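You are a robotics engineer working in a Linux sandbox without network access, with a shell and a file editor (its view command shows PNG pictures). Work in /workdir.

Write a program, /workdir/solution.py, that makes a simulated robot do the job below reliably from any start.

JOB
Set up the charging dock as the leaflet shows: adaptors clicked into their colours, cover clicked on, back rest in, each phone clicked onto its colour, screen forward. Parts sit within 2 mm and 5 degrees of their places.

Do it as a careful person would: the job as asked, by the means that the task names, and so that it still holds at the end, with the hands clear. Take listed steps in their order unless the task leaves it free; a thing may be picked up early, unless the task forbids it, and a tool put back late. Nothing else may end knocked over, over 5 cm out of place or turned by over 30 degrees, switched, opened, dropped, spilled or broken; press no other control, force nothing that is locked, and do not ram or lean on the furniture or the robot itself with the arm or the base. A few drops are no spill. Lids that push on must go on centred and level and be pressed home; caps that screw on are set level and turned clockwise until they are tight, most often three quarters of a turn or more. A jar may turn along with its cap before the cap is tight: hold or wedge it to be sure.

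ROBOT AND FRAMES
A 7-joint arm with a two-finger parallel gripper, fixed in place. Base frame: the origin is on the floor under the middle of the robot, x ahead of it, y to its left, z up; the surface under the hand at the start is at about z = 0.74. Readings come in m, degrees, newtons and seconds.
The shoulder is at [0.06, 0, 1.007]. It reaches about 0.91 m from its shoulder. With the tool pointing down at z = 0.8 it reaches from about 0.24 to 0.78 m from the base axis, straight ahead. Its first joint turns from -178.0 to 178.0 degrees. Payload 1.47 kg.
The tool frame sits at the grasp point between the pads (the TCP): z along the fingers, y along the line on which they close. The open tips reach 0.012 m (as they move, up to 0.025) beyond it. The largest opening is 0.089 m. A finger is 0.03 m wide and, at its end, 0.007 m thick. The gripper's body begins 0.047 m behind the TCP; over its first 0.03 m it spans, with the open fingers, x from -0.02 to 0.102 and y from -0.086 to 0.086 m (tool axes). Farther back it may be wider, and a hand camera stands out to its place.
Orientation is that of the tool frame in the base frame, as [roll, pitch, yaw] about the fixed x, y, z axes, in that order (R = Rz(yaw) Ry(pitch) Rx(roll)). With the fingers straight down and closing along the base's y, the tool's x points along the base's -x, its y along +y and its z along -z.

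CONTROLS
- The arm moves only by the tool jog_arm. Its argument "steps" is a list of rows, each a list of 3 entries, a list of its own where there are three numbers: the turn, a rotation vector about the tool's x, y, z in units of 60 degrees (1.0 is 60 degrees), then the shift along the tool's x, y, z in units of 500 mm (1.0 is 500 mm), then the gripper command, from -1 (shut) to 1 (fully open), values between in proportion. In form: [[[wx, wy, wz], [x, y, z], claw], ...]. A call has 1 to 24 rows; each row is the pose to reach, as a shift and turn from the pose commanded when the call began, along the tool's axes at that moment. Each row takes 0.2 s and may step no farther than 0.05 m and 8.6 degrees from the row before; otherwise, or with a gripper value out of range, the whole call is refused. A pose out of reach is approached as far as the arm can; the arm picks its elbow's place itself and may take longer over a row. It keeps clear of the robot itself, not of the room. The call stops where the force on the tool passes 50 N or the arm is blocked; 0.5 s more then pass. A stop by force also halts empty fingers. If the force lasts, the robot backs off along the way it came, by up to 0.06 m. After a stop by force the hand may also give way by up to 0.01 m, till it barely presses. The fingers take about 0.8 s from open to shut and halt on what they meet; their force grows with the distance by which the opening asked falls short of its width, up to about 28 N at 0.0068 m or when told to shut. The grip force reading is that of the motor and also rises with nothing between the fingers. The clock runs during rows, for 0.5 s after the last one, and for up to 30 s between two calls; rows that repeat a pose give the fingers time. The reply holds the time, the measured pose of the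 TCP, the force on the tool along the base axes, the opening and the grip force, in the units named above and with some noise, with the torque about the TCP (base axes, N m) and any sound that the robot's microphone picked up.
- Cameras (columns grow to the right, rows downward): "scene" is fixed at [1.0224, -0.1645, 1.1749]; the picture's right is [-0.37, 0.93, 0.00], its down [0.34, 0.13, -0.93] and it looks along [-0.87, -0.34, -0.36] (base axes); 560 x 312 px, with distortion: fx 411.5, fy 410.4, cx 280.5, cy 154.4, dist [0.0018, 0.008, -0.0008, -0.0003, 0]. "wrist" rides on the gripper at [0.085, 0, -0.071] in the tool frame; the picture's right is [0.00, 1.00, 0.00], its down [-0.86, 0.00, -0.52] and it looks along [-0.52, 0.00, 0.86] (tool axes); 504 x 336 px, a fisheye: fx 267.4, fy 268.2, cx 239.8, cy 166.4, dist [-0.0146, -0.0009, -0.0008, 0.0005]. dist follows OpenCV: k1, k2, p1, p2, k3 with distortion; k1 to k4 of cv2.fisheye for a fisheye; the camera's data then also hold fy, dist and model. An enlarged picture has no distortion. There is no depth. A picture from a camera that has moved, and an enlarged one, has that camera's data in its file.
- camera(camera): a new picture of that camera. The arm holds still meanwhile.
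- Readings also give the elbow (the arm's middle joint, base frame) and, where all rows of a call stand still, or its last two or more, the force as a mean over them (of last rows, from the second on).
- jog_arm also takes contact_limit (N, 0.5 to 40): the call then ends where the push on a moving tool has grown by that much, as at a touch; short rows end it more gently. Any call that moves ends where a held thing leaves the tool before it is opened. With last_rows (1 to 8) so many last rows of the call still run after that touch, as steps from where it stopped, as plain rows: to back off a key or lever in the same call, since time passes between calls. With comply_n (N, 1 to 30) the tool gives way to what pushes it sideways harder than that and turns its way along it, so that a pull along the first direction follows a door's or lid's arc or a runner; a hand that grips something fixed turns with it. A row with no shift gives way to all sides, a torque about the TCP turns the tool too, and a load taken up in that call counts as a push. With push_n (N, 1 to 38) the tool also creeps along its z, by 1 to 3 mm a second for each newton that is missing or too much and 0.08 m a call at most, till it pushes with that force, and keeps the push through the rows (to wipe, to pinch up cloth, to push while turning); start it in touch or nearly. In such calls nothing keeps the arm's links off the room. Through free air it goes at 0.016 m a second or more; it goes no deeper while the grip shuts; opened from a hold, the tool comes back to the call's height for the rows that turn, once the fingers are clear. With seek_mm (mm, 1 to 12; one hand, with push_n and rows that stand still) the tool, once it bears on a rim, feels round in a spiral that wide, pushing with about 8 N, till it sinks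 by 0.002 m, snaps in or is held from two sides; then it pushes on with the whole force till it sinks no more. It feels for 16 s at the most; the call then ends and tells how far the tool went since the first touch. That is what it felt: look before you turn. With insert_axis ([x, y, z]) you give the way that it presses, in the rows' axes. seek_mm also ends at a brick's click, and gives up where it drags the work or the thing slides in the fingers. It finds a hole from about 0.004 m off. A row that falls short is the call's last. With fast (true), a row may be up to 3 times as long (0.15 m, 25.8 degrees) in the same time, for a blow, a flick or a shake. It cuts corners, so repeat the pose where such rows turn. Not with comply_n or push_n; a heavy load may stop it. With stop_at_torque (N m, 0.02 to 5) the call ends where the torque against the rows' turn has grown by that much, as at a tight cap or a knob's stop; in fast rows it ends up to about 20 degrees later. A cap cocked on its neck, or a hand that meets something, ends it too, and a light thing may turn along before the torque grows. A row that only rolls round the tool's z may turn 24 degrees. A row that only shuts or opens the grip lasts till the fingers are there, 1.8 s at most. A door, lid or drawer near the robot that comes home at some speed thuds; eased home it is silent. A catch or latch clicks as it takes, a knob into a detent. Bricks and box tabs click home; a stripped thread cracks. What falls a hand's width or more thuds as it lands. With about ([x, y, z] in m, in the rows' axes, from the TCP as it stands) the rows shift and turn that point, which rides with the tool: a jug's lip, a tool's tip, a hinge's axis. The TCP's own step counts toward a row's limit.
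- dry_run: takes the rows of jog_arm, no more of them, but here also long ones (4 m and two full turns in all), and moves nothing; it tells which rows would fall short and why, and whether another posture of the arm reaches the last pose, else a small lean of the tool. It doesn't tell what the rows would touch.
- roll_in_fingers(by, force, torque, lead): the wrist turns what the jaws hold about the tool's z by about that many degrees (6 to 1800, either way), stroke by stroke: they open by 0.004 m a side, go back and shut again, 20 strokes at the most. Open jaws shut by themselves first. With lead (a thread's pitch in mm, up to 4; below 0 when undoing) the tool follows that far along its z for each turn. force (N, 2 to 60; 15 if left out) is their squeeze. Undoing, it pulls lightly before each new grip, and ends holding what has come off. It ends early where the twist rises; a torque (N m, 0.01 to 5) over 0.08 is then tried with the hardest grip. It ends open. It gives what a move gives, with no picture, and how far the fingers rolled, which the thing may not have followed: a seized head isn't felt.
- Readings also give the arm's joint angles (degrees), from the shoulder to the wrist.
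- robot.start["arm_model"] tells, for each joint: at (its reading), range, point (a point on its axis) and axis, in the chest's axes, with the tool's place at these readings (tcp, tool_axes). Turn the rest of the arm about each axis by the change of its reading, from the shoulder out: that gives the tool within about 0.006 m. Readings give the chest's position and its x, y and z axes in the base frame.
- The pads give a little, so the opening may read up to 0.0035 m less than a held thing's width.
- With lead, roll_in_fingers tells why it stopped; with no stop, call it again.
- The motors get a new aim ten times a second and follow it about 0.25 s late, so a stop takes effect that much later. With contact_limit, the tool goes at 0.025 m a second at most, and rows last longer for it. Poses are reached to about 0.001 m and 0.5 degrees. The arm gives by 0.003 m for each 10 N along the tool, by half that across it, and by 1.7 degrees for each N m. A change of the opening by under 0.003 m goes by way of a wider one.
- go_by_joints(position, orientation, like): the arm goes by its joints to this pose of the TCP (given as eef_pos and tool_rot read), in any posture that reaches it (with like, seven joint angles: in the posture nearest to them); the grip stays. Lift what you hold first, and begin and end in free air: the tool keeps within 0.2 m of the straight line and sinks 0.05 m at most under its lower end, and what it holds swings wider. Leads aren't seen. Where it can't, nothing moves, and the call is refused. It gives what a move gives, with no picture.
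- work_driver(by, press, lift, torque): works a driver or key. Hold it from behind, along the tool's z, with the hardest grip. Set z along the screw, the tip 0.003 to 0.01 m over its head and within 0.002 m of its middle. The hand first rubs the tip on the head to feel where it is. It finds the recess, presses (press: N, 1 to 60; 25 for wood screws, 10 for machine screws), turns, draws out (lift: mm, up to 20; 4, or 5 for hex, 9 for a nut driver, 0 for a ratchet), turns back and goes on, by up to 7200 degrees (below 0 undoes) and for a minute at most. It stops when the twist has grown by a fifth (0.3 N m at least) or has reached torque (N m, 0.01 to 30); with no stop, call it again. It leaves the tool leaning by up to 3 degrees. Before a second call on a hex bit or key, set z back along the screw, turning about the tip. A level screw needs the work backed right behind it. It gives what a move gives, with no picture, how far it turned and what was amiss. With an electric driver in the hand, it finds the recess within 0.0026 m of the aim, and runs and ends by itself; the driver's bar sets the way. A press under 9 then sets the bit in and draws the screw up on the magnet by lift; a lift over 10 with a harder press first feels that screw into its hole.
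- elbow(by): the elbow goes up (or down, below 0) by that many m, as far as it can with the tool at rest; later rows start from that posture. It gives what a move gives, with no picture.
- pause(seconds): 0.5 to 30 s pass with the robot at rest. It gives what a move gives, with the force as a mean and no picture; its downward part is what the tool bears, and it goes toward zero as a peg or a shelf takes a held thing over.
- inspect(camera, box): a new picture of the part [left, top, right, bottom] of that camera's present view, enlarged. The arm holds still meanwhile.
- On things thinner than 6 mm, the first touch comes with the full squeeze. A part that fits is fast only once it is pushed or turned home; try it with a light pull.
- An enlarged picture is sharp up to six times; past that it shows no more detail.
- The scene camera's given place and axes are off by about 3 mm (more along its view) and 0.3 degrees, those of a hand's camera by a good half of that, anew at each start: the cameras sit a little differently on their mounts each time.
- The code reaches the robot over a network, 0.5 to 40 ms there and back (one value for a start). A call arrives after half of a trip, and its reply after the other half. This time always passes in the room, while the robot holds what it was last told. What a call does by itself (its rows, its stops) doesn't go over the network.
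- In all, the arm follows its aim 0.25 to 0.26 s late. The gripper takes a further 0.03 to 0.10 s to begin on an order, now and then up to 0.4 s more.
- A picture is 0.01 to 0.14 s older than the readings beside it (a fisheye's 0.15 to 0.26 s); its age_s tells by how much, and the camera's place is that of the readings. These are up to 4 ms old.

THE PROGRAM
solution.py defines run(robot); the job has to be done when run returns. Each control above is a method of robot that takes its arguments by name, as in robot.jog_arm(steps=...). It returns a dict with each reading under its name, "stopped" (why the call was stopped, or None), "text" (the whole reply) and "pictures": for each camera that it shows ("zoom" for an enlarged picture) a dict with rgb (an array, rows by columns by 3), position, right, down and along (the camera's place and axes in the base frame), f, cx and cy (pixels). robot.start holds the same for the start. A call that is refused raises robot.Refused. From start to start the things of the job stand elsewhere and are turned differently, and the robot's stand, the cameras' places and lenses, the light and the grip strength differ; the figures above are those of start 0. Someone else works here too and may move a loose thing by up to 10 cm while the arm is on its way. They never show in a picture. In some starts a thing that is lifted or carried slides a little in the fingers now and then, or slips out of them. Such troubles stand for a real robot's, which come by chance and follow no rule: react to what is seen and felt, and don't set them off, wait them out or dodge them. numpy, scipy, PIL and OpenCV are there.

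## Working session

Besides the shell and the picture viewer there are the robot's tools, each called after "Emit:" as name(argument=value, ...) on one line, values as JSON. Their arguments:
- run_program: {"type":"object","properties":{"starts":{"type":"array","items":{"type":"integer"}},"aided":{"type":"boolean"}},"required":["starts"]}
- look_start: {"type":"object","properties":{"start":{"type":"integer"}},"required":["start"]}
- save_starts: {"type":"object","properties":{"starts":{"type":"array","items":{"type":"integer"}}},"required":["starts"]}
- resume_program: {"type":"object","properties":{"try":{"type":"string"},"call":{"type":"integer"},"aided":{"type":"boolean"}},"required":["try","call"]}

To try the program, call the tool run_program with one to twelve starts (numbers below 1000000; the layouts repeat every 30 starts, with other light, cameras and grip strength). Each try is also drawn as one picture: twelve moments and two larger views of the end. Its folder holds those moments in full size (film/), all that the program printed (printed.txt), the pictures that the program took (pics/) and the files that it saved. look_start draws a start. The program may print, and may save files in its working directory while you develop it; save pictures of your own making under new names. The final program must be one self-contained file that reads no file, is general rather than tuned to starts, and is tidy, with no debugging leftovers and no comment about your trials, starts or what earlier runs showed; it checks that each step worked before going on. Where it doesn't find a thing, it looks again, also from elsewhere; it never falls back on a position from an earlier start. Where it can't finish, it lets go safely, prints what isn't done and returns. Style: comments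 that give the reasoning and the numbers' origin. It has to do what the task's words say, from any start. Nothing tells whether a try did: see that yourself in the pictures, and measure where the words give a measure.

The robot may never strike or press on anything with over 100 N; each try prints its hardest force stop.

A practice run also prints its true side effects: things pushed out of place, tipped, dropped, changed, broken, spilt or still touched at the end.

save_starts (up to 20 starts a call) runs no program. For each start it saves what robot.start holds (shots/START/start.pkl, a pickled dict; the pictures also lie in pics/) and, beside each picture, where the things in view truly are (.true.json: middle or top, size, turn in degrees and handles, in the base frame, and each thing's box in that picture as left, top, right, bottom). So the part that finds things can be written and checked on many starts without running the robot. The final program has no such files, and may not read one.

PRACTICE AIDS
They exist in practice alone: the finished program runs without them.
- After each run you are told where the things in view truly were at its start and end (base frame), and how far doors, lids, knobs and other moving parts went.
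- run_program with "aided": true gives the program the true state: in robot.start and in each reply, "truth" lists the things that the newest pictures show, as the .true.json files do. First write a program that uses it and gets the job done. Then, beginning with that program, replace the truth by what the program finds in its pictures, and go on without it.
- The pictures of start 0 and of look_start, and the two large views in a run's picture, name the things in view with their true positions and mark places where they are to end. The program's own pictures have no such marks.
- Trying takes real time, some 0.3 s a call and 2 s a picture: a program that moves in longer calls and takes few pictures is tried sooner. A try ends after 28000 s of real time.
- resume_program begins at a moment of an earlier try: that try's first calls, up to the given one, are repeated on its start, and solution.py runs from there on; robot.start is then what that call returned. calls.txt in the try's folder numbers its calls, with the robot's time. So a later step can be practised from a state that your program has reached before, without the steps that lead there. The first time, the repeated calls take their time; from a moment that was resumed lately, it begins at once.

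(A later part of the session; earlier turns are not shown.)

```bash
cd /workdir; ls; ls dev; wc -l dev/p*.py; cat dev/p1.py
```

```text
dev
pics
runs
shots
solution.py
start0
M14.npy
a.png
b.png
base.py
build.sh
cal14.npy
exp_head.py
fits.py
hooks.py
lg.sh
meas1.py
meas2.py
mont.py
off.py
p1.py
p2.py
p3.py
p4.py
sc0.png
sc1.png
sc2.png
show.py
survey.py
survey2.py
t1.py
t2.py
t3.py
  336 dev/p1.py
  186 dev/p2.py
  135 dev/p3.py
  324 dev/p4.py
  981 total
"""Sets up the charging dock: adaptors, cover, back rest, phones, in the leaflet's order.

The dock's printed marks calibrate the hand camera. Each part is then found in pictures, gripped
across its thickness, measured again between the fingers, and lowered onto the freshly measured
dock under a force guard. A click and a last look tell that it is home.

Lengths are in mm, angles in degrees, forces in N; poses are 4 x 4 matrices. The dock's frame
lies in the middle of its top: x from the red to the blue socket, y to the back, z up. A part's
frame lies in the middle of its body, with the same axes once it is fitted.
"""
import itertools
import re

import cv2
import numpy as np
from numpy.linalg import inv, norm
from scipy.ndimage import gaussian_filter1d, map_coordinates
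from scipy.optimize import least_squares
from scipy.spatial.transform import Rotation


class Setback(Exception):
    """A step did not work; it may work when it is begun afresh."""


# ---------------------------------------------------------------------------- geometry

def shift(x=0.0, y=0.0, z=0.0):
    pose = np.eye(4)
    pose[:3, 3] = x, y, z
    return pose


def turn(x=0.0, y=0.0, z=0.0):
    pose = np.eye(4)
    pose[:3, :3] = Rotation.from_rotvec([x, y, z], degrees=True).as_matrix()
    return pose


def moved(pose, by):
    """The pose after a shift by[:3] and a turn by[3:] in its own axes."""
    return pose @ shift(*by[:3]) @ turn(*by[3:])


def offset(pose, other):
    """The shift and turn, in the axes of pose, that lead to the other pose."""
    step = inv(pose) @ other
    return np.r_[step[:3, 3], Rotation.from_matrix(step[:3, :3]).as_rotvec(degrees=True)]


def placed(pose, points):
    return np.asarray(points, float) @ pose[:3, :3].T + pose[:3, 3]


def heading(vector):
    return np.degrees(np.arctan2(vector[1], vector[0]))


def wrapped(angle):
    return (angle + 180) % 360 - 180


def box(pose, low, high):
    """A box from corner to corner in the frame of pose, as (its middle's pose, half sizes)."""
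    low, high = np.array(low, float), np.array(high, float)
    return pose @ shift(*(low + high) / 2), (high - low) / 2


def gaps(poses, half, other):
    """How far a box stays from another at each of its poses, by separating axes."""
    rel = inv(other[0]) @ poses
    own = rel[:, :3, :3].transpose(0, 2, 1)
    fixed = np.broadcast_to(np.eye(3), own.shape)
    crossed = np.cross(own[:, :, None], fixed[:, None]).reshape(-1, 9, 3)
    axes = np.concatenate([own, fixed, crossed], axis=1)
    length = norm(axes, axis=2)
    apart = (np.abs(np.einsum("nak,nk->na", axes, rel[:, :3, 3])) - np.abs(axes) @ other[1]
             - np.abs(axes @ rel[:, :3, :3]) @ half)
    return np.where(length > 0.05, apart / np.maximum(length, 0.05), -np.inf).max(axis=1)


# ---------------------------------------------------------------------------- the hand's shape

FINGER_HALF_WIDTH = 15.0
FULL_OPENING = 89.0


def tip_reach(opening):
    """How far the tips stand beyond the TCP; the fingers swing on an arc (measured by touch)."""
    return float(np.interp(opening, [20, 40, 60, 89], [25.3, 23.9, 21.2, 12.4]))


def hand_boxes(opening):
    """Fingers, knuckles, body and camera in the tool frame, after the data sheet and pictures."""
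    tool, tip, pad = np.eye(4), tip_reach(opening), opening / 2
    boxes = [box(tool, (-20, -55, -77), (20, 55, -47)),
             box(tool, (-58, -58, -175), (40, 58, -70)),
             box(tool, (20, -18, -130), (108, 18, -47))]
    for side in (tool, turn(z=180)):
        boxes += [box(side, (-15, pad, tip - 14), (15, pad + 7.5, tip)),
                  box(side, (-15, pad, tip - 42), (15, pad + 13, tip - 14)),
                  box(side, (-19, pad + 2, tip - 62), (19, pad + 24, tip - 34)),
                  box(side, (-19, pad + 8, -77), (19, max(pad + 42, 62), tip - 50))]
    return boxes


# ---------------------------------------------------------------------------- pictures

class View:
    """A picture and its camera. A hand camera's view also knows the tool that carried it."""

    def __init__(self, picture, tool=None, mount=None, opening=0.0):
        self.rgb = np.asarray(picture["rgb"], np.float32)[..., :3]
        self.size = np.array(self.rgb.shape[1::-1])
        self.focal = np.array([picture["f"], picture.get("fy", picture["f"])], float)
        self.centre = np.array([picture["cx"], picture["cy"]], float)
        self.fisheye = picture.get("model") == "fisheye"
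        self.dist = np.array(picture.get("dist", np.zeros(5)), float)
        self.tool, self.mount, self.opening = tool, mount, opening
        self.given = shift(*np.multiply(picture["position"], 1000))
        axes = np.column_stack([picture["right"], picture["down"], picture["along"]])
        self.given[:3, :3] = Rotation.from_matrix(axes).as_matrix()

    @property
    def pose(self):
        return self.given if self.tool is None else self.tool @ self.mount

    def project(self, points):
        x, y, z = placed(inv(self.pose), points).T
        if self.fisheye:
            off_axis = np.hypot(x, y) + 1e-9
            angle = np.arctan2(off_axis, z)
            scale = angle * np.polyval([*self.dist[::-1], 1], angle ** 2) / off_axis
        else:
            z = np.maximum(z, 1.0)
            squared = np.minimum((x * x + y * y) / z ** 2, 2.0)
            scale = (1 + self.dist[0] * squared + self.dist[1] * squared ** 2) / z
        return np.column_stack([x * scale, y * scale]) * self.focal + self.centre

    def on_level(self, pixels, z):
        """Where the rays of these pixels meet the level z."""
        flat = ((np.atleast_2d(pixels) - self.centre) / self.focal)[None]
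        undistort = cv2.fisheye.undistortPoints if self.fisheye else cv2.undistortPoints
        flat = undistort(flat, np.eye(3), self.dist).reshape(-1, 2)
        rays = np.column_stack([flat, np.ones(len(flat))]) @ self.pose[:3, :3].T
        eye = self.pose[:3, 3]
        return eye + rays * ((z - eye[2]) / np.minimum(rays[:, 2], -1e-3))[:, None]

    def sees(self, points, blockers=()):
        """Which points lie in the picture, with neither the hand nor a blocker in the way."""
        pixels = self.project(points)
        seen = np.all((pixels > 3) & (pixels < self.size - 4), axis=1)
        if self.tool is not None:
            hand = hand_boxes(self.opening + 0.8)
            blockers = [*blockers, *((self.tool @ at, half) for at, half in hand[:1] + hand[3:])]
        for at, half in blockers:
            eye = placed(inv(at), self.pose[:3, 3])
            ray = placed(inv(at), points) - eye + 1e-9
            ends = np.sort([(-half - eye) / ray, (half - eye) / ray], axis=0)
            enters, leaves = ends[0].max(axis=1), ends[1].min(axis=1)
            seen &= ~((enters < leaves) & (enters < 1) & (leaves > 0))
        return seen

    def sample(self, pixels):
        rows_cols = [pixels[..., 1], pixels[..., 0]]
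        return np.stack([map_coordinates(self.rgb[..., k], rows_cols, order=1, mode="nearest")
                         for k in range(3)], axis=-1)


def strength(rgb, look):
    """How much colours have a look, scaled so that the things with it reach about 1 and the
    wood, the grey board and white stay near 0. Ratios, so that the exposure hardly matters."""
    r, g, b = rgb[..., 0], rgb[..., 1], rgb[..., 2]
    total = r + g + b + 40
    if look == "red":
        return (r - g - np.abs(g - b)) / total / 0.34
    if look == "green":
        return (g - np.maximum(r, b)) / total / 0.17
    if look == "blue":
        return (b - np.maximum(r, g)) / total / 0.21
    if look == "yellow":
        return (g - b - np.abs(r - g) / 2) / total / 0.2
    if look == "white":
        return np.log(rgb.min(axis=-1) + 15) / 0.6
    return -np.log(total) / 0.6


def blobs(view, look, level=0.45, least=4):
    """The convex outlines of the regions whose strength of that look passes the level."""
    mask = (strength(cv2.GaussianBlur(view.rgb, (0, 0), 0.6), look) > level).astype(np.uint8)
    mask = cv2.morphologyEx(mask, cv2.MORPH_CLOSE, np.ones((3, 3), np.uint8))
    count, labels, stats, _ = cv2.connectedComponentsWithStats(mask)
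    return [cv2.convexHull(np.argwhere(labels == k)[:, ::-1].astype(np.float32))[:, 0]
            for k in range(1, count) if stats[k, cv2.CC_STAT_AREA] >= least]


def middle(outline):
    return (outline.min(axis=0) + outline.max(axis=0)) / 2


# ---------------------------------------------------------------------------- models of edges

class Mark:
    """A flat rectangle on a part: a printed field or the rim of a hole. look is that of its
    inside (None: any change); it counts only in searches of at most `within` mm, as it could
    be mistaken for a neighbouring edge in wider ones."""

    def __init__(self, centre, half, corner, look, sides="+x -x +y -y", within=np.inf):
        self.centre, self.look, self.within = np.array(centre, float), look, within
        points, tangents = [], []
        for side in sides.split():
            across = "xy".index(side[1])
            along, sign = np.eye(3)[1 - across], 1 if side[0] == "+" else -1
            span = half[1 - across] - corner
            for t in np.linspace(-span, span, int(np.clip(span, 5, 50))):
                points.append(self.centre + sign * half[across] * np.eye(3)[across] + t * along)
                tangents.append(along)
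        self.points, self.tangents = np.array(points), np.array(tangents)

    def outline(self, view, pose):
        return self.points, self.tangents


class Solid:
    """A box with the edges along `axis` rounded and the others bevelled, seen by its outline."""

    def __init__(self, centre, half, axis, corner, bevel, look, within=np.inf):
        self.centre, self.look, self.within = np.array(centre, float), look, within
        angles = np.radians(np.repeat([0, 90, 180, 270], 5) + np.tile(np.linspace(0, 90, 5), 4))
        quadrant = np.repeat([[1, 1], [-1, 1], [-1, -1], [1, -1]], 5, axis=0)
        core = quadrant * (np.delete(half, axis) - corner)
        ring = np.column_stack([np.cos(angles), np.sin(angles)])
        self.points = self.centre + np.vstack([
            np.insert(core + (corner - inset) * ring, axis,
                      sign * (half[axis] - bevel + inset), axis=1)
            for sign in (-1, 1) for inset in (0, bevel)])

    def outline(self, view, pose):
        eye = placed(inv(view.pose) @ pose, self.points)
        flat = (eye[:, :2] / np.maximum(eye[:, 2:], 1) * view.focal).astype(np.float32)
        hull = cv2.convexHull(flat, returnPoints=False)[:, 0]
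        hull = np.append(hull, hull[0])
        run = np.r_[0, np.cumsum(norm(np.diff(flat[hull], axis=0), axis=1) + 1e-6)]
        at = np.linspace(0, run[-1], int(np.clip(run[-1] / 2, 24, 600)), endpoint=False)
        side = np.searchsorted(run, at, side="right") - 1
        first, second = self.points[hull[side]], self.points[hull[side + 1]]
        share = ((at - run[side]) / np.diff(run)[side])[:, None]
        return first + share * (second - first), (second - first) / norm(second - first, axis=1)[:, None]


def find_edges(view, shapes, pose, reach, blockers=()):
    """Searches across the model's visible outlines, up to reach mm each way, for the true edges.
    Gives the model's points, the pixels found for them (nan if none) and the search directions."""
    found = [(np.empty((0, 3)), np.empty((0, 2)), np.empty((0, 2)))]
    for shape in shapes:
        if reach > shape.within:
            continue
        points, tangents = shape.outline(view, pose)
        seen = view.sees(placed(pose, points), blockers)
        if not seen.any():
            continue
        points, tangents = points[seen], tangents[seen]
        world = placed(pose, points)
        pixels = view.project(world)
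        along = view.project(placed(pose, points + 0.05 * tangents)) - pixels
        along /= norm(along, axis=1)[:, None] + 1e-12
        out = along[:, ::-1] * [1, -1]
        inside = view.project(placed(pose, [shape.centre]))
        out *= np.sign(np.sum(out * (pixels - inside), axis=1))[:, None]

        span = max(2.0, reach * view.focal[0] / np.median(norm(world - view.pose[:3, 3], axis=1)))
        steps = np.arange(-round(2 * span) - 8, round(2 * span) + 9) / 2
        line = pixels[:, None] + steps[None, :, None] * out[:, None]
        colours = np.mean([view.sample(line + k * along[:, None]) for k in (-1, 0, 1)], axis=0)
        slope = gaussian_filter1d(colours, 1.8, axis=1, order=1)
        if shape.look is None:
            drop = norm(slope, axis=2) / (gaussian_filter1d(colours.mean(axis=2), 4, axis=1) + 30)
        else:
            drop = -gaussian_filter1d(strength(colours, shape.look), 2.2, axis=1, order=1)
        nearness = (np.abs(steps) <= span) / (1 + 0.7 * (steps / span) ** 2)
        best = np.argmax(drop * nearness, axis=1)
        rows = np.arange(len(best))

        # The look tells which edge it is; the plain colour change places it without bias.
        change = colours[rows, np.maximum(best - 5, 0)] - colours[rows, np.minimum(best + 5, len(steps) - 1)]
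        steep = -np.einsum("nsk,nk->ns", slope, change)
        close = np.abs(np.arange(len(steps)) - best[:, None]) <= 3
        peak = np.clip(np.argmax(np.where(close, steep, -np.inf), axis=1), 1, len(steps) - 2)
        before, top, after = (steep[rows, peak + k] for k in (-1, 0, 1))
        between = np.clip((before - after) / (2 * (before - 2 * top + after) - 1e-9), -1, 1)
        edge = pixels + out * (steps[peak] + between / 2)[:, None]
        edge[drop[rows, best] < 0.02] = np.nan
        found.append((points, edge, out))
    return [np.vstack(column) for column in zip(*found)]


def misses(view, pose, edges):
    """How many pixels the model's points lie from the edges found for them."""
    points, pixels, out = edges
    return np.sum((view.project(placed(pose, points)) - pixels) * out, axis=1)


def robust_solve(errors, start, spread, scale, noise):
    """Least squares with Cauchy weights on errors(x) (pixels, each uncertain by noise; nan is
    left out), with x held to 0 +- spread."""
    x, spread = np.array(start, float), np.array(spread, float)
    for _ in range(5):
        now = errors(x)
        use = np.isfinite(now)
        slopes = np.column_stack([(errors(x + 0.01 * e) - now)[use] / 0.01 for e in np.eye(len(x))])
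        weighted = slopes.T / (1 + (now[use] / scale) ** 2) / noise ** 2
        x -= np.linalg.solve(weighted @ slopes + np.diag(spread ** -2),
                             weighted @ now[use] + x * spread ** -2)
    return x


def fit(views, shapes, guess, spread, reaches, blockers=()):
    """The pose near the guess (within about spread, per axis) that lays the shapes on the
    pictures' edges, and the share of their visible outline that then lies on an edge."""
    x = np.zeros(6)
    for reach in reaches:
        edges = [find_edges(v, shapes, moved(guess, x), reach, blockers) for v in views]

        def errors(by):
            return np.concatenate([misses(v, moved(guess, by), e) for v, e in zip(views, edges)])

        per_mm = np.mean([v.focal[0] / norm(v.pose[:3, 3] - guess[:3, 3]) for v in views])
        # An edge's points err together, so the whole outline counts as four measurements.
        noise = np.hypot(0.3, 0.08 * per_mm) * np.sqrt(len(errors(x)) / 4 + 1)
        x = robust_solve(errors, x, spread, max(0.6, reach * per_mm / 4), noise)
    hits = np.abs(errors(x)) < max(1.0, 0.25 * per_mm)
    # A long part's sides also match when it lies further along, so its cross edges count apart.
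    out = np.vstack([found[2] for found in edges])
    sides = np.abs(out @ np.linalg.eigh(out.T @ out)[1][:, 1]) > 0.7
    share = min(hits[sides].sum() / max(sides.sum(), 20), hits[~sides].sum() / max((~sides).sum(), 3))
    return moved(guess, x), share
```

```bash
cd /workdir; cat dev/p2.py dev/p3.py
```

```text
# ---------------------------------------------------------------------------- the kit
# Sizes are those of the parts themselves, measured in calibrated close-ups to about 0.1 mm.

TABLE_Z = 740.0                    # given; it only guides searches
BOARD_THICKNESS = 8.0
DOCK_HALF = (125.0, 45.0)
DOCK_HEIGHT = 24.0
SOCKETS = {"red": -78.0, "green": 0.0, "blue": 78.0}
LABEL_Y = -33.3
DOCK_LABELS = [Mark((x, LABEL_Y, 0), (25, 7.25), 3.5, colour) for colour, x in SOCKETS.items()]
DOCK_PATCHES = [Mark((x, 0, 0), (14, 9.95), 3.5, colour) for colour, x in SOCKETS.items()]

LEAFLET = shift(0, 150, -DOCK_HEIGHT) @ turn(x=-30)
ROLL_LIMIT = 150
SPARE_OPENING = 16.0
RIM_PUSH = 7.0

STRIPE_Y, STRIPE_HALF = -16.3, 112.7
COVER_SHAPES = [Mark((0, STRIPE_Y, 7), (STRIPE_HALF, 1.0), 0.5, "yellow"),
                Mark((0, 10.4, 7), (110.3, 2.3), 0.8, "dark", "+y", within=1.5),
                Mark((0, 10.4, 7), (110.3, 2.3), 0.8, "dark", "+x -x", within=3),
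                *(Mark((x, 2.2, 7), (9.4, 4.45), 1.0, None, "+x -x -y", within=3)
                  for x in SOCKETS.values())]


class Part:
    """One loose part of the kit.

    half: half sizes of its body; below, above: how far its plugs stand out of the body.
    seat: its pose on the dock; entry: how deep it sinks into the seat.
    stored: the height of its middle over the dock's top while it waits; sunk: how much of it
    its holder hides. tips: the height of the finger tips on it; grips: where along it they may
    take it, toward the camera (below 0) or away. stage: where it waits for the last look, from
    the seat."""

    def __init__(self, kind, colour, half, shapes, seat, entry, push, stored, tips, lift, stage,
                 holder=None, play=(5, 5, 0.3, 0.3, 0.3, 5), grips=(0,), sunk=0.0, below=0.0, above=0.0):
        self.push, self.lift, self.holder, self.play = push, lift, holder, play
        self.kind, self.colour, self.name = kind, colour, f"{colour} {kind}"
        self.half, self.below, self.above = np.array(half, float), below, above
        self.shapes, self.seat, self.entry = shapes, seat, entry
        self.stored, self.sunk, self.tips, self.grips, self.stage = stored, sunk, tips, grips, stage
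        self.thickness = 2 * half[1]
        self.pose = None           # where it was last seen
        self.home = None           # where it was first seen, in its holder
        self.fitted = False

    def bounds(self, pose):
        return box(pose, -self.half - [0, 0, self.below], self.half + [0, 0, self.above])

    def corners(self, pose):
        at, half = self.bounds(pose)
        return placed(at, half * list(itertools.product((-1, 1), repeat=3)))


def adaptor(colour):
    shapes = [Solid((0, 0, 0), (9, 4, 7), 2, 2.0, 0.7, colour)]
    return Part("adaptor", colour, (9, 4, 7), shapes, shift(SOCKETS[colour], 0, 7), entry=12,
                push=22, stored=-3, tips=-5, lift=55, stage=(0, 0, 36), below=12, above=6,
                holder=((-16, -32, -21), (16, 32, -7)), sunk=0)


def cover():
    # It waits behind its seat, where it does not hide the dock's labels.
    return Part("cover", "dark", (120, 20, 7), COVER_SHAPES, shift(0, -2.2, 7), entry=14,
                push=18, stored=-19, tips=-3.5, lift=65, stage=(0, 26, 36), play=(5, 5, 4, 3, 3, 3),
                grips=(0, *range(-90, 91, 15)))


def back_rest():
    # Taken off its middle, so that the camera sees one end of it in the hand.
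    shapes = [Solid((0, 0, 0), (110, 2, 36), 1, 0.3, 0.2, "white")]
    return Part("back rest", "white", (110, 2, 36), shapes, shift(0, 8.2, 38), entry=12,
                push=4, stored=12, tips=10, lift=65, stage=(0, 0, 34), grips=(-32,), sunk=16,
                holder=((-75, -12, -36), (75, 12, -20)))


def phone(colour):
    # It waits in front of its seat, as it ends less than 1 mm from the back rest.
    shapes = [Solid((0, 0, 0), (29.6, 5.3, 61), 1, 6.5, 0.9, colour)]
    return Part("phone", colour, (29.6, 5.3, 61), shapes, shift(SOCKETS[colour], 0, 75), entry=6,
                push=16, stored=40, tips=31, lift=100, stage=(0, -12, 22), sunk=19,
                holder=((-37, -12, -64), (37, 12, -42)))


# ---------------------------------------------------------------------------- first guesses

def dock_guess(view, z):
    """The dock's rough pose from its row of coloured labels on white, or None."""
    spots = {colour: [view.on_level(middle(b), z)[0] for b in blobs(view, colour, 0.35)]
             for colour in SOCKETS}
    painted = np.array([(x, LABEL_Y + y, 0) for x in (-20, -7, 7, 20) for y in (-4.5, 4.5)])
    blank = np.array([(x, y, 0) for x in (-114, -39, 39, 114) for y in (-37, -30, 30)])
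    best, best_score = None, 0.35
    for first, second in itertools.combinations(SOCKETS, 2):
        apart = SOCKETS[second] - SOCKETS[first]
        for p, q in itertools.product(spots[first], spots[second]):
            if abs(norm(q - p) / apart - 1) > 0.12:
                continue
            pose = (shift(*(p + q) / 2) @ turn(z=heading(q - p))
                    @ shift(-(SOCKETS[first] + SOCKETS[second]) / 2, -LABEL_Y))
            score = 0.0
            for colour, x in SOCKETS.items():
                inside, outside = placed(pose, painted + [x, 0, 0]), placed(pose, blank)
                paint = [np.clip(strength(view.sample(view.project(points)), colour), 0, 1)
                         * view.sees(points) for points in (inside, outside)]
                score += paint[0].mean() / 3 - paint[1].mean()
            if score > best_score:
                best, best_score = pose, score
    return best


def cover_guesses(view, z):
    """Rough poses of the cover from its yellow stripe, a thin bright line with the dark body
    on one side; the one with the most of the stripe in sight first."""
    smooth = cv2.GaussianBlur(view.rgb, (0, 0), 0.6)
    yellow = smooth[..., 1] - smooth[..., 2]
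    size = 2 * int(2.5 * view.focal[0] / (view.pose[2, 3] - z) + 1.5) + 1
    ridge = cv2.morphologyEx(yellow, cv2.MORPH_TOPHAT, np.ones((size, size), np.uint8))
    mask = (ridge > 0.13 * np.median(smooth[..., 1])) & (strength(smooth, "yellow") > 0.35)
    if not mask.any():
        return []
    labels = cv2.connectedComponents(mask.astype(np.uint8))[1][mask]
    points = view.on_level(np.argwhere(mask)[:, ::-1].astype(float), z)
    guesses = []
    for k in np.nonzero(np.bincount(labels) >= 20)[0]:
        # A finger may cut the stripe in two, so all that lies on a piece's line is joined to it.
        on_line = labels == k
        for _ in range(2):
            centre = points[on_line].mean(axis=0)
            along = np.linalg.svd(points[on_line] - centre, full_matrices=False)[2][0]
            line = shift(*centre) @ turn(z=heading(along))
            x, y, _ = placed(inv(line), points).T
            on_line = (labels == k) | (np.abs(y) < 2.5) & (np.abs(x) < 2 * STRIPE_HALF)
        x, y = x[on_line], y[on_line]
        if not 60 < np.ptp(x) < 260 or y.std() > 2.5 or any(
                norm(offset(pose, line)[1:3] - [STRIPE_Y, 7]) < 3 for _, pose in guesses):
            continue
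        behind = np.array([(t, y - STRIPE_Y, 0) for t in np.quantile(x, np.linspace(0.1, 0.9, 9))
                           for y in (-9, -5, 9.5, 11.5, 16)])
        light = [view.sample(view.project(placed(line, behind * [1, side, 1]))).max(axis=1).mean()
                 for side in (1, -1)]
        if min(light) > 0.9 * max(light):
            continue
        # Of a stripe that is not seen whole, either end may be a true one.
        middles = [x.min() + STRIPE_HALF, x.max() - STRIPE_HALF]
        for at in [np.mean(middles)] if np.ptp(middles) < 16 else middles:
            guesses.append((np.ptp(x), line @ shift(at) @ turn(z=180 * np.argmin(light))
                            @ shift(0, -STRIPE_Y, -7)))
    return [pose for _, pose in sorted(guesses, key=lambda guess: -guess[0])]


def solid_guesses(view, part, stances, sunk=0.0):
    """Rough poses of a plain-coloured part, the likeliest first. Each stance (a pose at the
    right height) is slid and turned until its outline matches that of a region of that colour."""
    if part.colour == "white":
        white = strength(view.rgb, "white")
        dim, bright = np.percentile(white, [40, 97])
        outlines = [b for share in (0.35, 0.55, 0.75)
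                    for b in blobs(view, "white", dim + share * (bright - dim), 100)]
    else:
        outlines = blobs(view, part.colour, 0.33, 15)
    points = part.shapes[0].points.copy()
    points[:, 2] = np.maximum(points[:, 2], sunk - part.half[2])
    angles = np.linspace(0, 2 * np.pi, 24, endpoint=False)
    directions = np.array([np.cos(angles), np.sin(angles)])
    guesses = []
    for outline, stance in itertools.product(outlines, stances):
        extent = (outline @ directions).max(axis=0) + 0.3
        centre = view.on_level(middle(outline), stance[2, 3])[0]
        per_mm = view.focal[0] / norm(centre - view.pose[:3, 3])

        def pose_of(x):
            return shift(centre[0] + x[0], centre[1] + x[1]) @ turn(z=x[2]) @ stance

        def errors(x):
            model = view.project(placed(pose_of(x), points))
            return ((model @ directions).max(axis=0) - extent) / (per_mm * norm(part.half) + 6)

        start = min(([0, 0, yaw] for yaw in range(0, 180, 12)), key=lambda x: norm(errors(x)))
        if np.abs(errors(start)).mean() < 0.3:
            result = least_squares(errors, start, loss="soft_l1", f_scale=0.03, max_nfev=25)
            guesses.append((np.abs(result.fun).mean(), pose_of(result.x)))
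    return [pose for error, pose in sorted(guesses, key=lambda guess: guess[0]) if error < 0.1]


# ---------------------------------------------------------------------------- the arm

DOWN = turn(x=180)


def raised(pose, by):
    return shift(z=by) @ pose


class Arm:
    """The robot's controls, in mm and poses."""

    def __init__(self, robot):
        self.robot, self.claw, self.clicked = robot, 1.0, False
        self.note(robot.start)
        self.shoulder = np.multiply(robot.start["chest position"], 1000) + [60, 0, 0]
        self.lens = robot.start["pictures"]["wrist"]
        self.mount = inv(self.tool) @ View(self.lens).given

    def note(self, reply):
        self.tool = shift(*np.multiply(reply["eef_pos"], 1000))
        self.tool[:3, :3] = Rotation.from_euler("xyz", reply["tool_rot"], degrees=True).as_matrix()
        self.opening = 1000 * reply["grip_width"]
        self.force = np.array(reply.get("mean force", reply["wrist_force"]))
        self.roll = reply["joint angles"][6]
        self.elbow = np.multiply(reply["elbow"], 1000)
        self.stopped = reply["stopped"]
        self.rested = False
        self.listen(reply)

    def listen(self, reply):
        """A latch snaps as it takes and pops as it lets go."""
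        for sound in re.findall(r"\b(snap|pop)\b", reply["text"]):
            self.clicked = sound == "snap"
        return reply

    # Ways are laid out round the shoulder, as radius, bearing, height, roll and two tilts. The
    # roll is about the last joint's angle, so a straight way in it never crosses that joint's stop.

    def polar(self, tool, near=0.0):
        out = (tool[:3, 3] - self.shoulder)[:2]
        yaw = heading([tool[0, 0] - tool[1, 1], tool[1, 0] + tool[0, 1]])
        roll = near + wrapped(heading(out) - yaw - near)
        tilt = offset(turn(z=yaw) @ DOWN, tool)[3:5]
        return np.r_[norm(out), heading(out), tool[2, 3], roll, tilt]

    def way(self, start, end, step):
        """Tool poses from one polar place to another, at most step mm and 7.5 degrees apart."""
        change = end - start
        length = norm([change[0], np.radians(change[1]) * max(start[0], end[0]), change[2]])
        angle = abs(change[1] - change[3]) + norm(change[4:])
        count = int(max(length / step, angle / min(step, 7.5))) + 1
        return np.array([shift(*self.shoulder[:2], z) @ turn(z=bearing) @ shift(radius)
                         @ turn(z=-roll) @ DOWN @ turn(*tilt)
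                         for radius, bearing, z, roll, *tilt in np.linspace(start, end, count + 1)[1:]])

    def reaches(self, tools):
        """By the arm's model: the wrist lies 247 mm behind the TCP and 76 mm off the tool's
        axis, and comes 649 mm from the shoulder with a straight elbow; 8 mm are kept spare."""
        axis = np.asarray(tools)[:, :3, 2]
        wrist = np.asarray(tools)[:, :3, 3] - 247 * axis - self.shoulder
        stretch = np.hypot(np.sum(wrist * axis, axis=1), norm(np.cross(wrist, axis), axis=1) - 76)
        return 220 < stretch.min() and stretch.max() < 641

    def jog(self, tools, **options):
        steps = np.round([offset(self.tool, tool) for tool in tools], 4)
        rows = [[(step[3:] / 60).tolist(), (step[:3] / 500).tolist(), self.claw] for step in steps]
        self.note(self.robot.jog_arm(steps=rows, **options))

    def follow(self, tools, **options):
        """Goes along the poses; tells whether it came through without being stopped."""
        for first in range(0, len(tools), 24):
            self.jog(tools[first:first + 24], **options)
            if self.stopped:
                return False
        return True

    def lift_elbow(self):
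        """Turns of the hand swing the elbow sideways; upright, the joints stay off their stops."""
        wrist = placed(self.tool, (0, 0, -247)) - self.shoulder
        if abs((self.elbow - self.shoulder) @ turn(z=heading(wrist))[:3, 1]) > 90:
            self.note(self.robot.elbow(by=0.25))

    def glide(self, goal, step=15.0, **options):
        """A short move straight to the goal."""
        here = self.polar(self.tool)
        return self.follow(self.way(here, self.polar(goal, here[3]), step), **options)

    def nudge(self, by):
        """A small shift along the base's axes; the two still rows give a mean force."""
        self.jog([shift(*by) @ self.tool] * 3)

    def creep(self, goal, start, point):
        """Brings a point that rides with the tool exactly to its goal, coming from start (a shift
        off the goal); tells whether nothing was in the way. The arm lands up to 1 mm off after a
        long move, and about 0.2 mm off after a short step, at random. So the steps are short,
        and each corrects less than the one before, which averages those errors out."""
        start = np.array(start, float)
        for _ in range(4):
            if not self.glide(shift(*start) @ goal, 8, contact_limit=4):
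                return False
            if norm(offset(self.tool, goal)[3:]) < 0.3:
                break
        for left, gain in ((1, 1), (0.75, 0.7), (0.5, 0.4), (0.25, 0.3)):
            error = placed(goal, point) + left * start - placed(self.tool, point)
            self.jog([shift(*gain * error - start / 4) @ self.tool], contact_limit=4)
            if self.stopped:
                return False
        return True

    def open_to(self, opening):
        self.claw = 2 * opening / FULL_OPENING - 1
        self.jog([self.tool])

    def rest(self):
        """The hand camera's pictures are up to 0.26 s old, and the arm lags as much again."""
        if not self.rested:
            self.note(self.robot.pause(seconds=0.6))
            self.rested = True

    def look(self, points=None):
        """A picture by the hand camera: the whole of it, or enlarged on these points."""
        self.rest()
        if points is None:
            picture = self.listen(self.robot.camera(camera="wrist"))["pictures"]["wrist"]
        else:
            lens = View(self.lens, self.tool, self.mount)
            pixels = np.clip(lens.project(points), 0, lens.size)
            side = np.clip(1.15 * np.ptp(pixels, axis=0).max() + 16, 84, lens.size.min())
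            corner = np.clip(middle(pixels) - side / 2, 0, lens.size - side)
            frame = [int(edge) for edge in (*corner, *(corner + side))]
            picture = self.listen(self.robot.inspect(camera="wrist", box=frame))["pictures"]["zoom"]
        return View(picture, self.tool, self.mount, self.opening)
```

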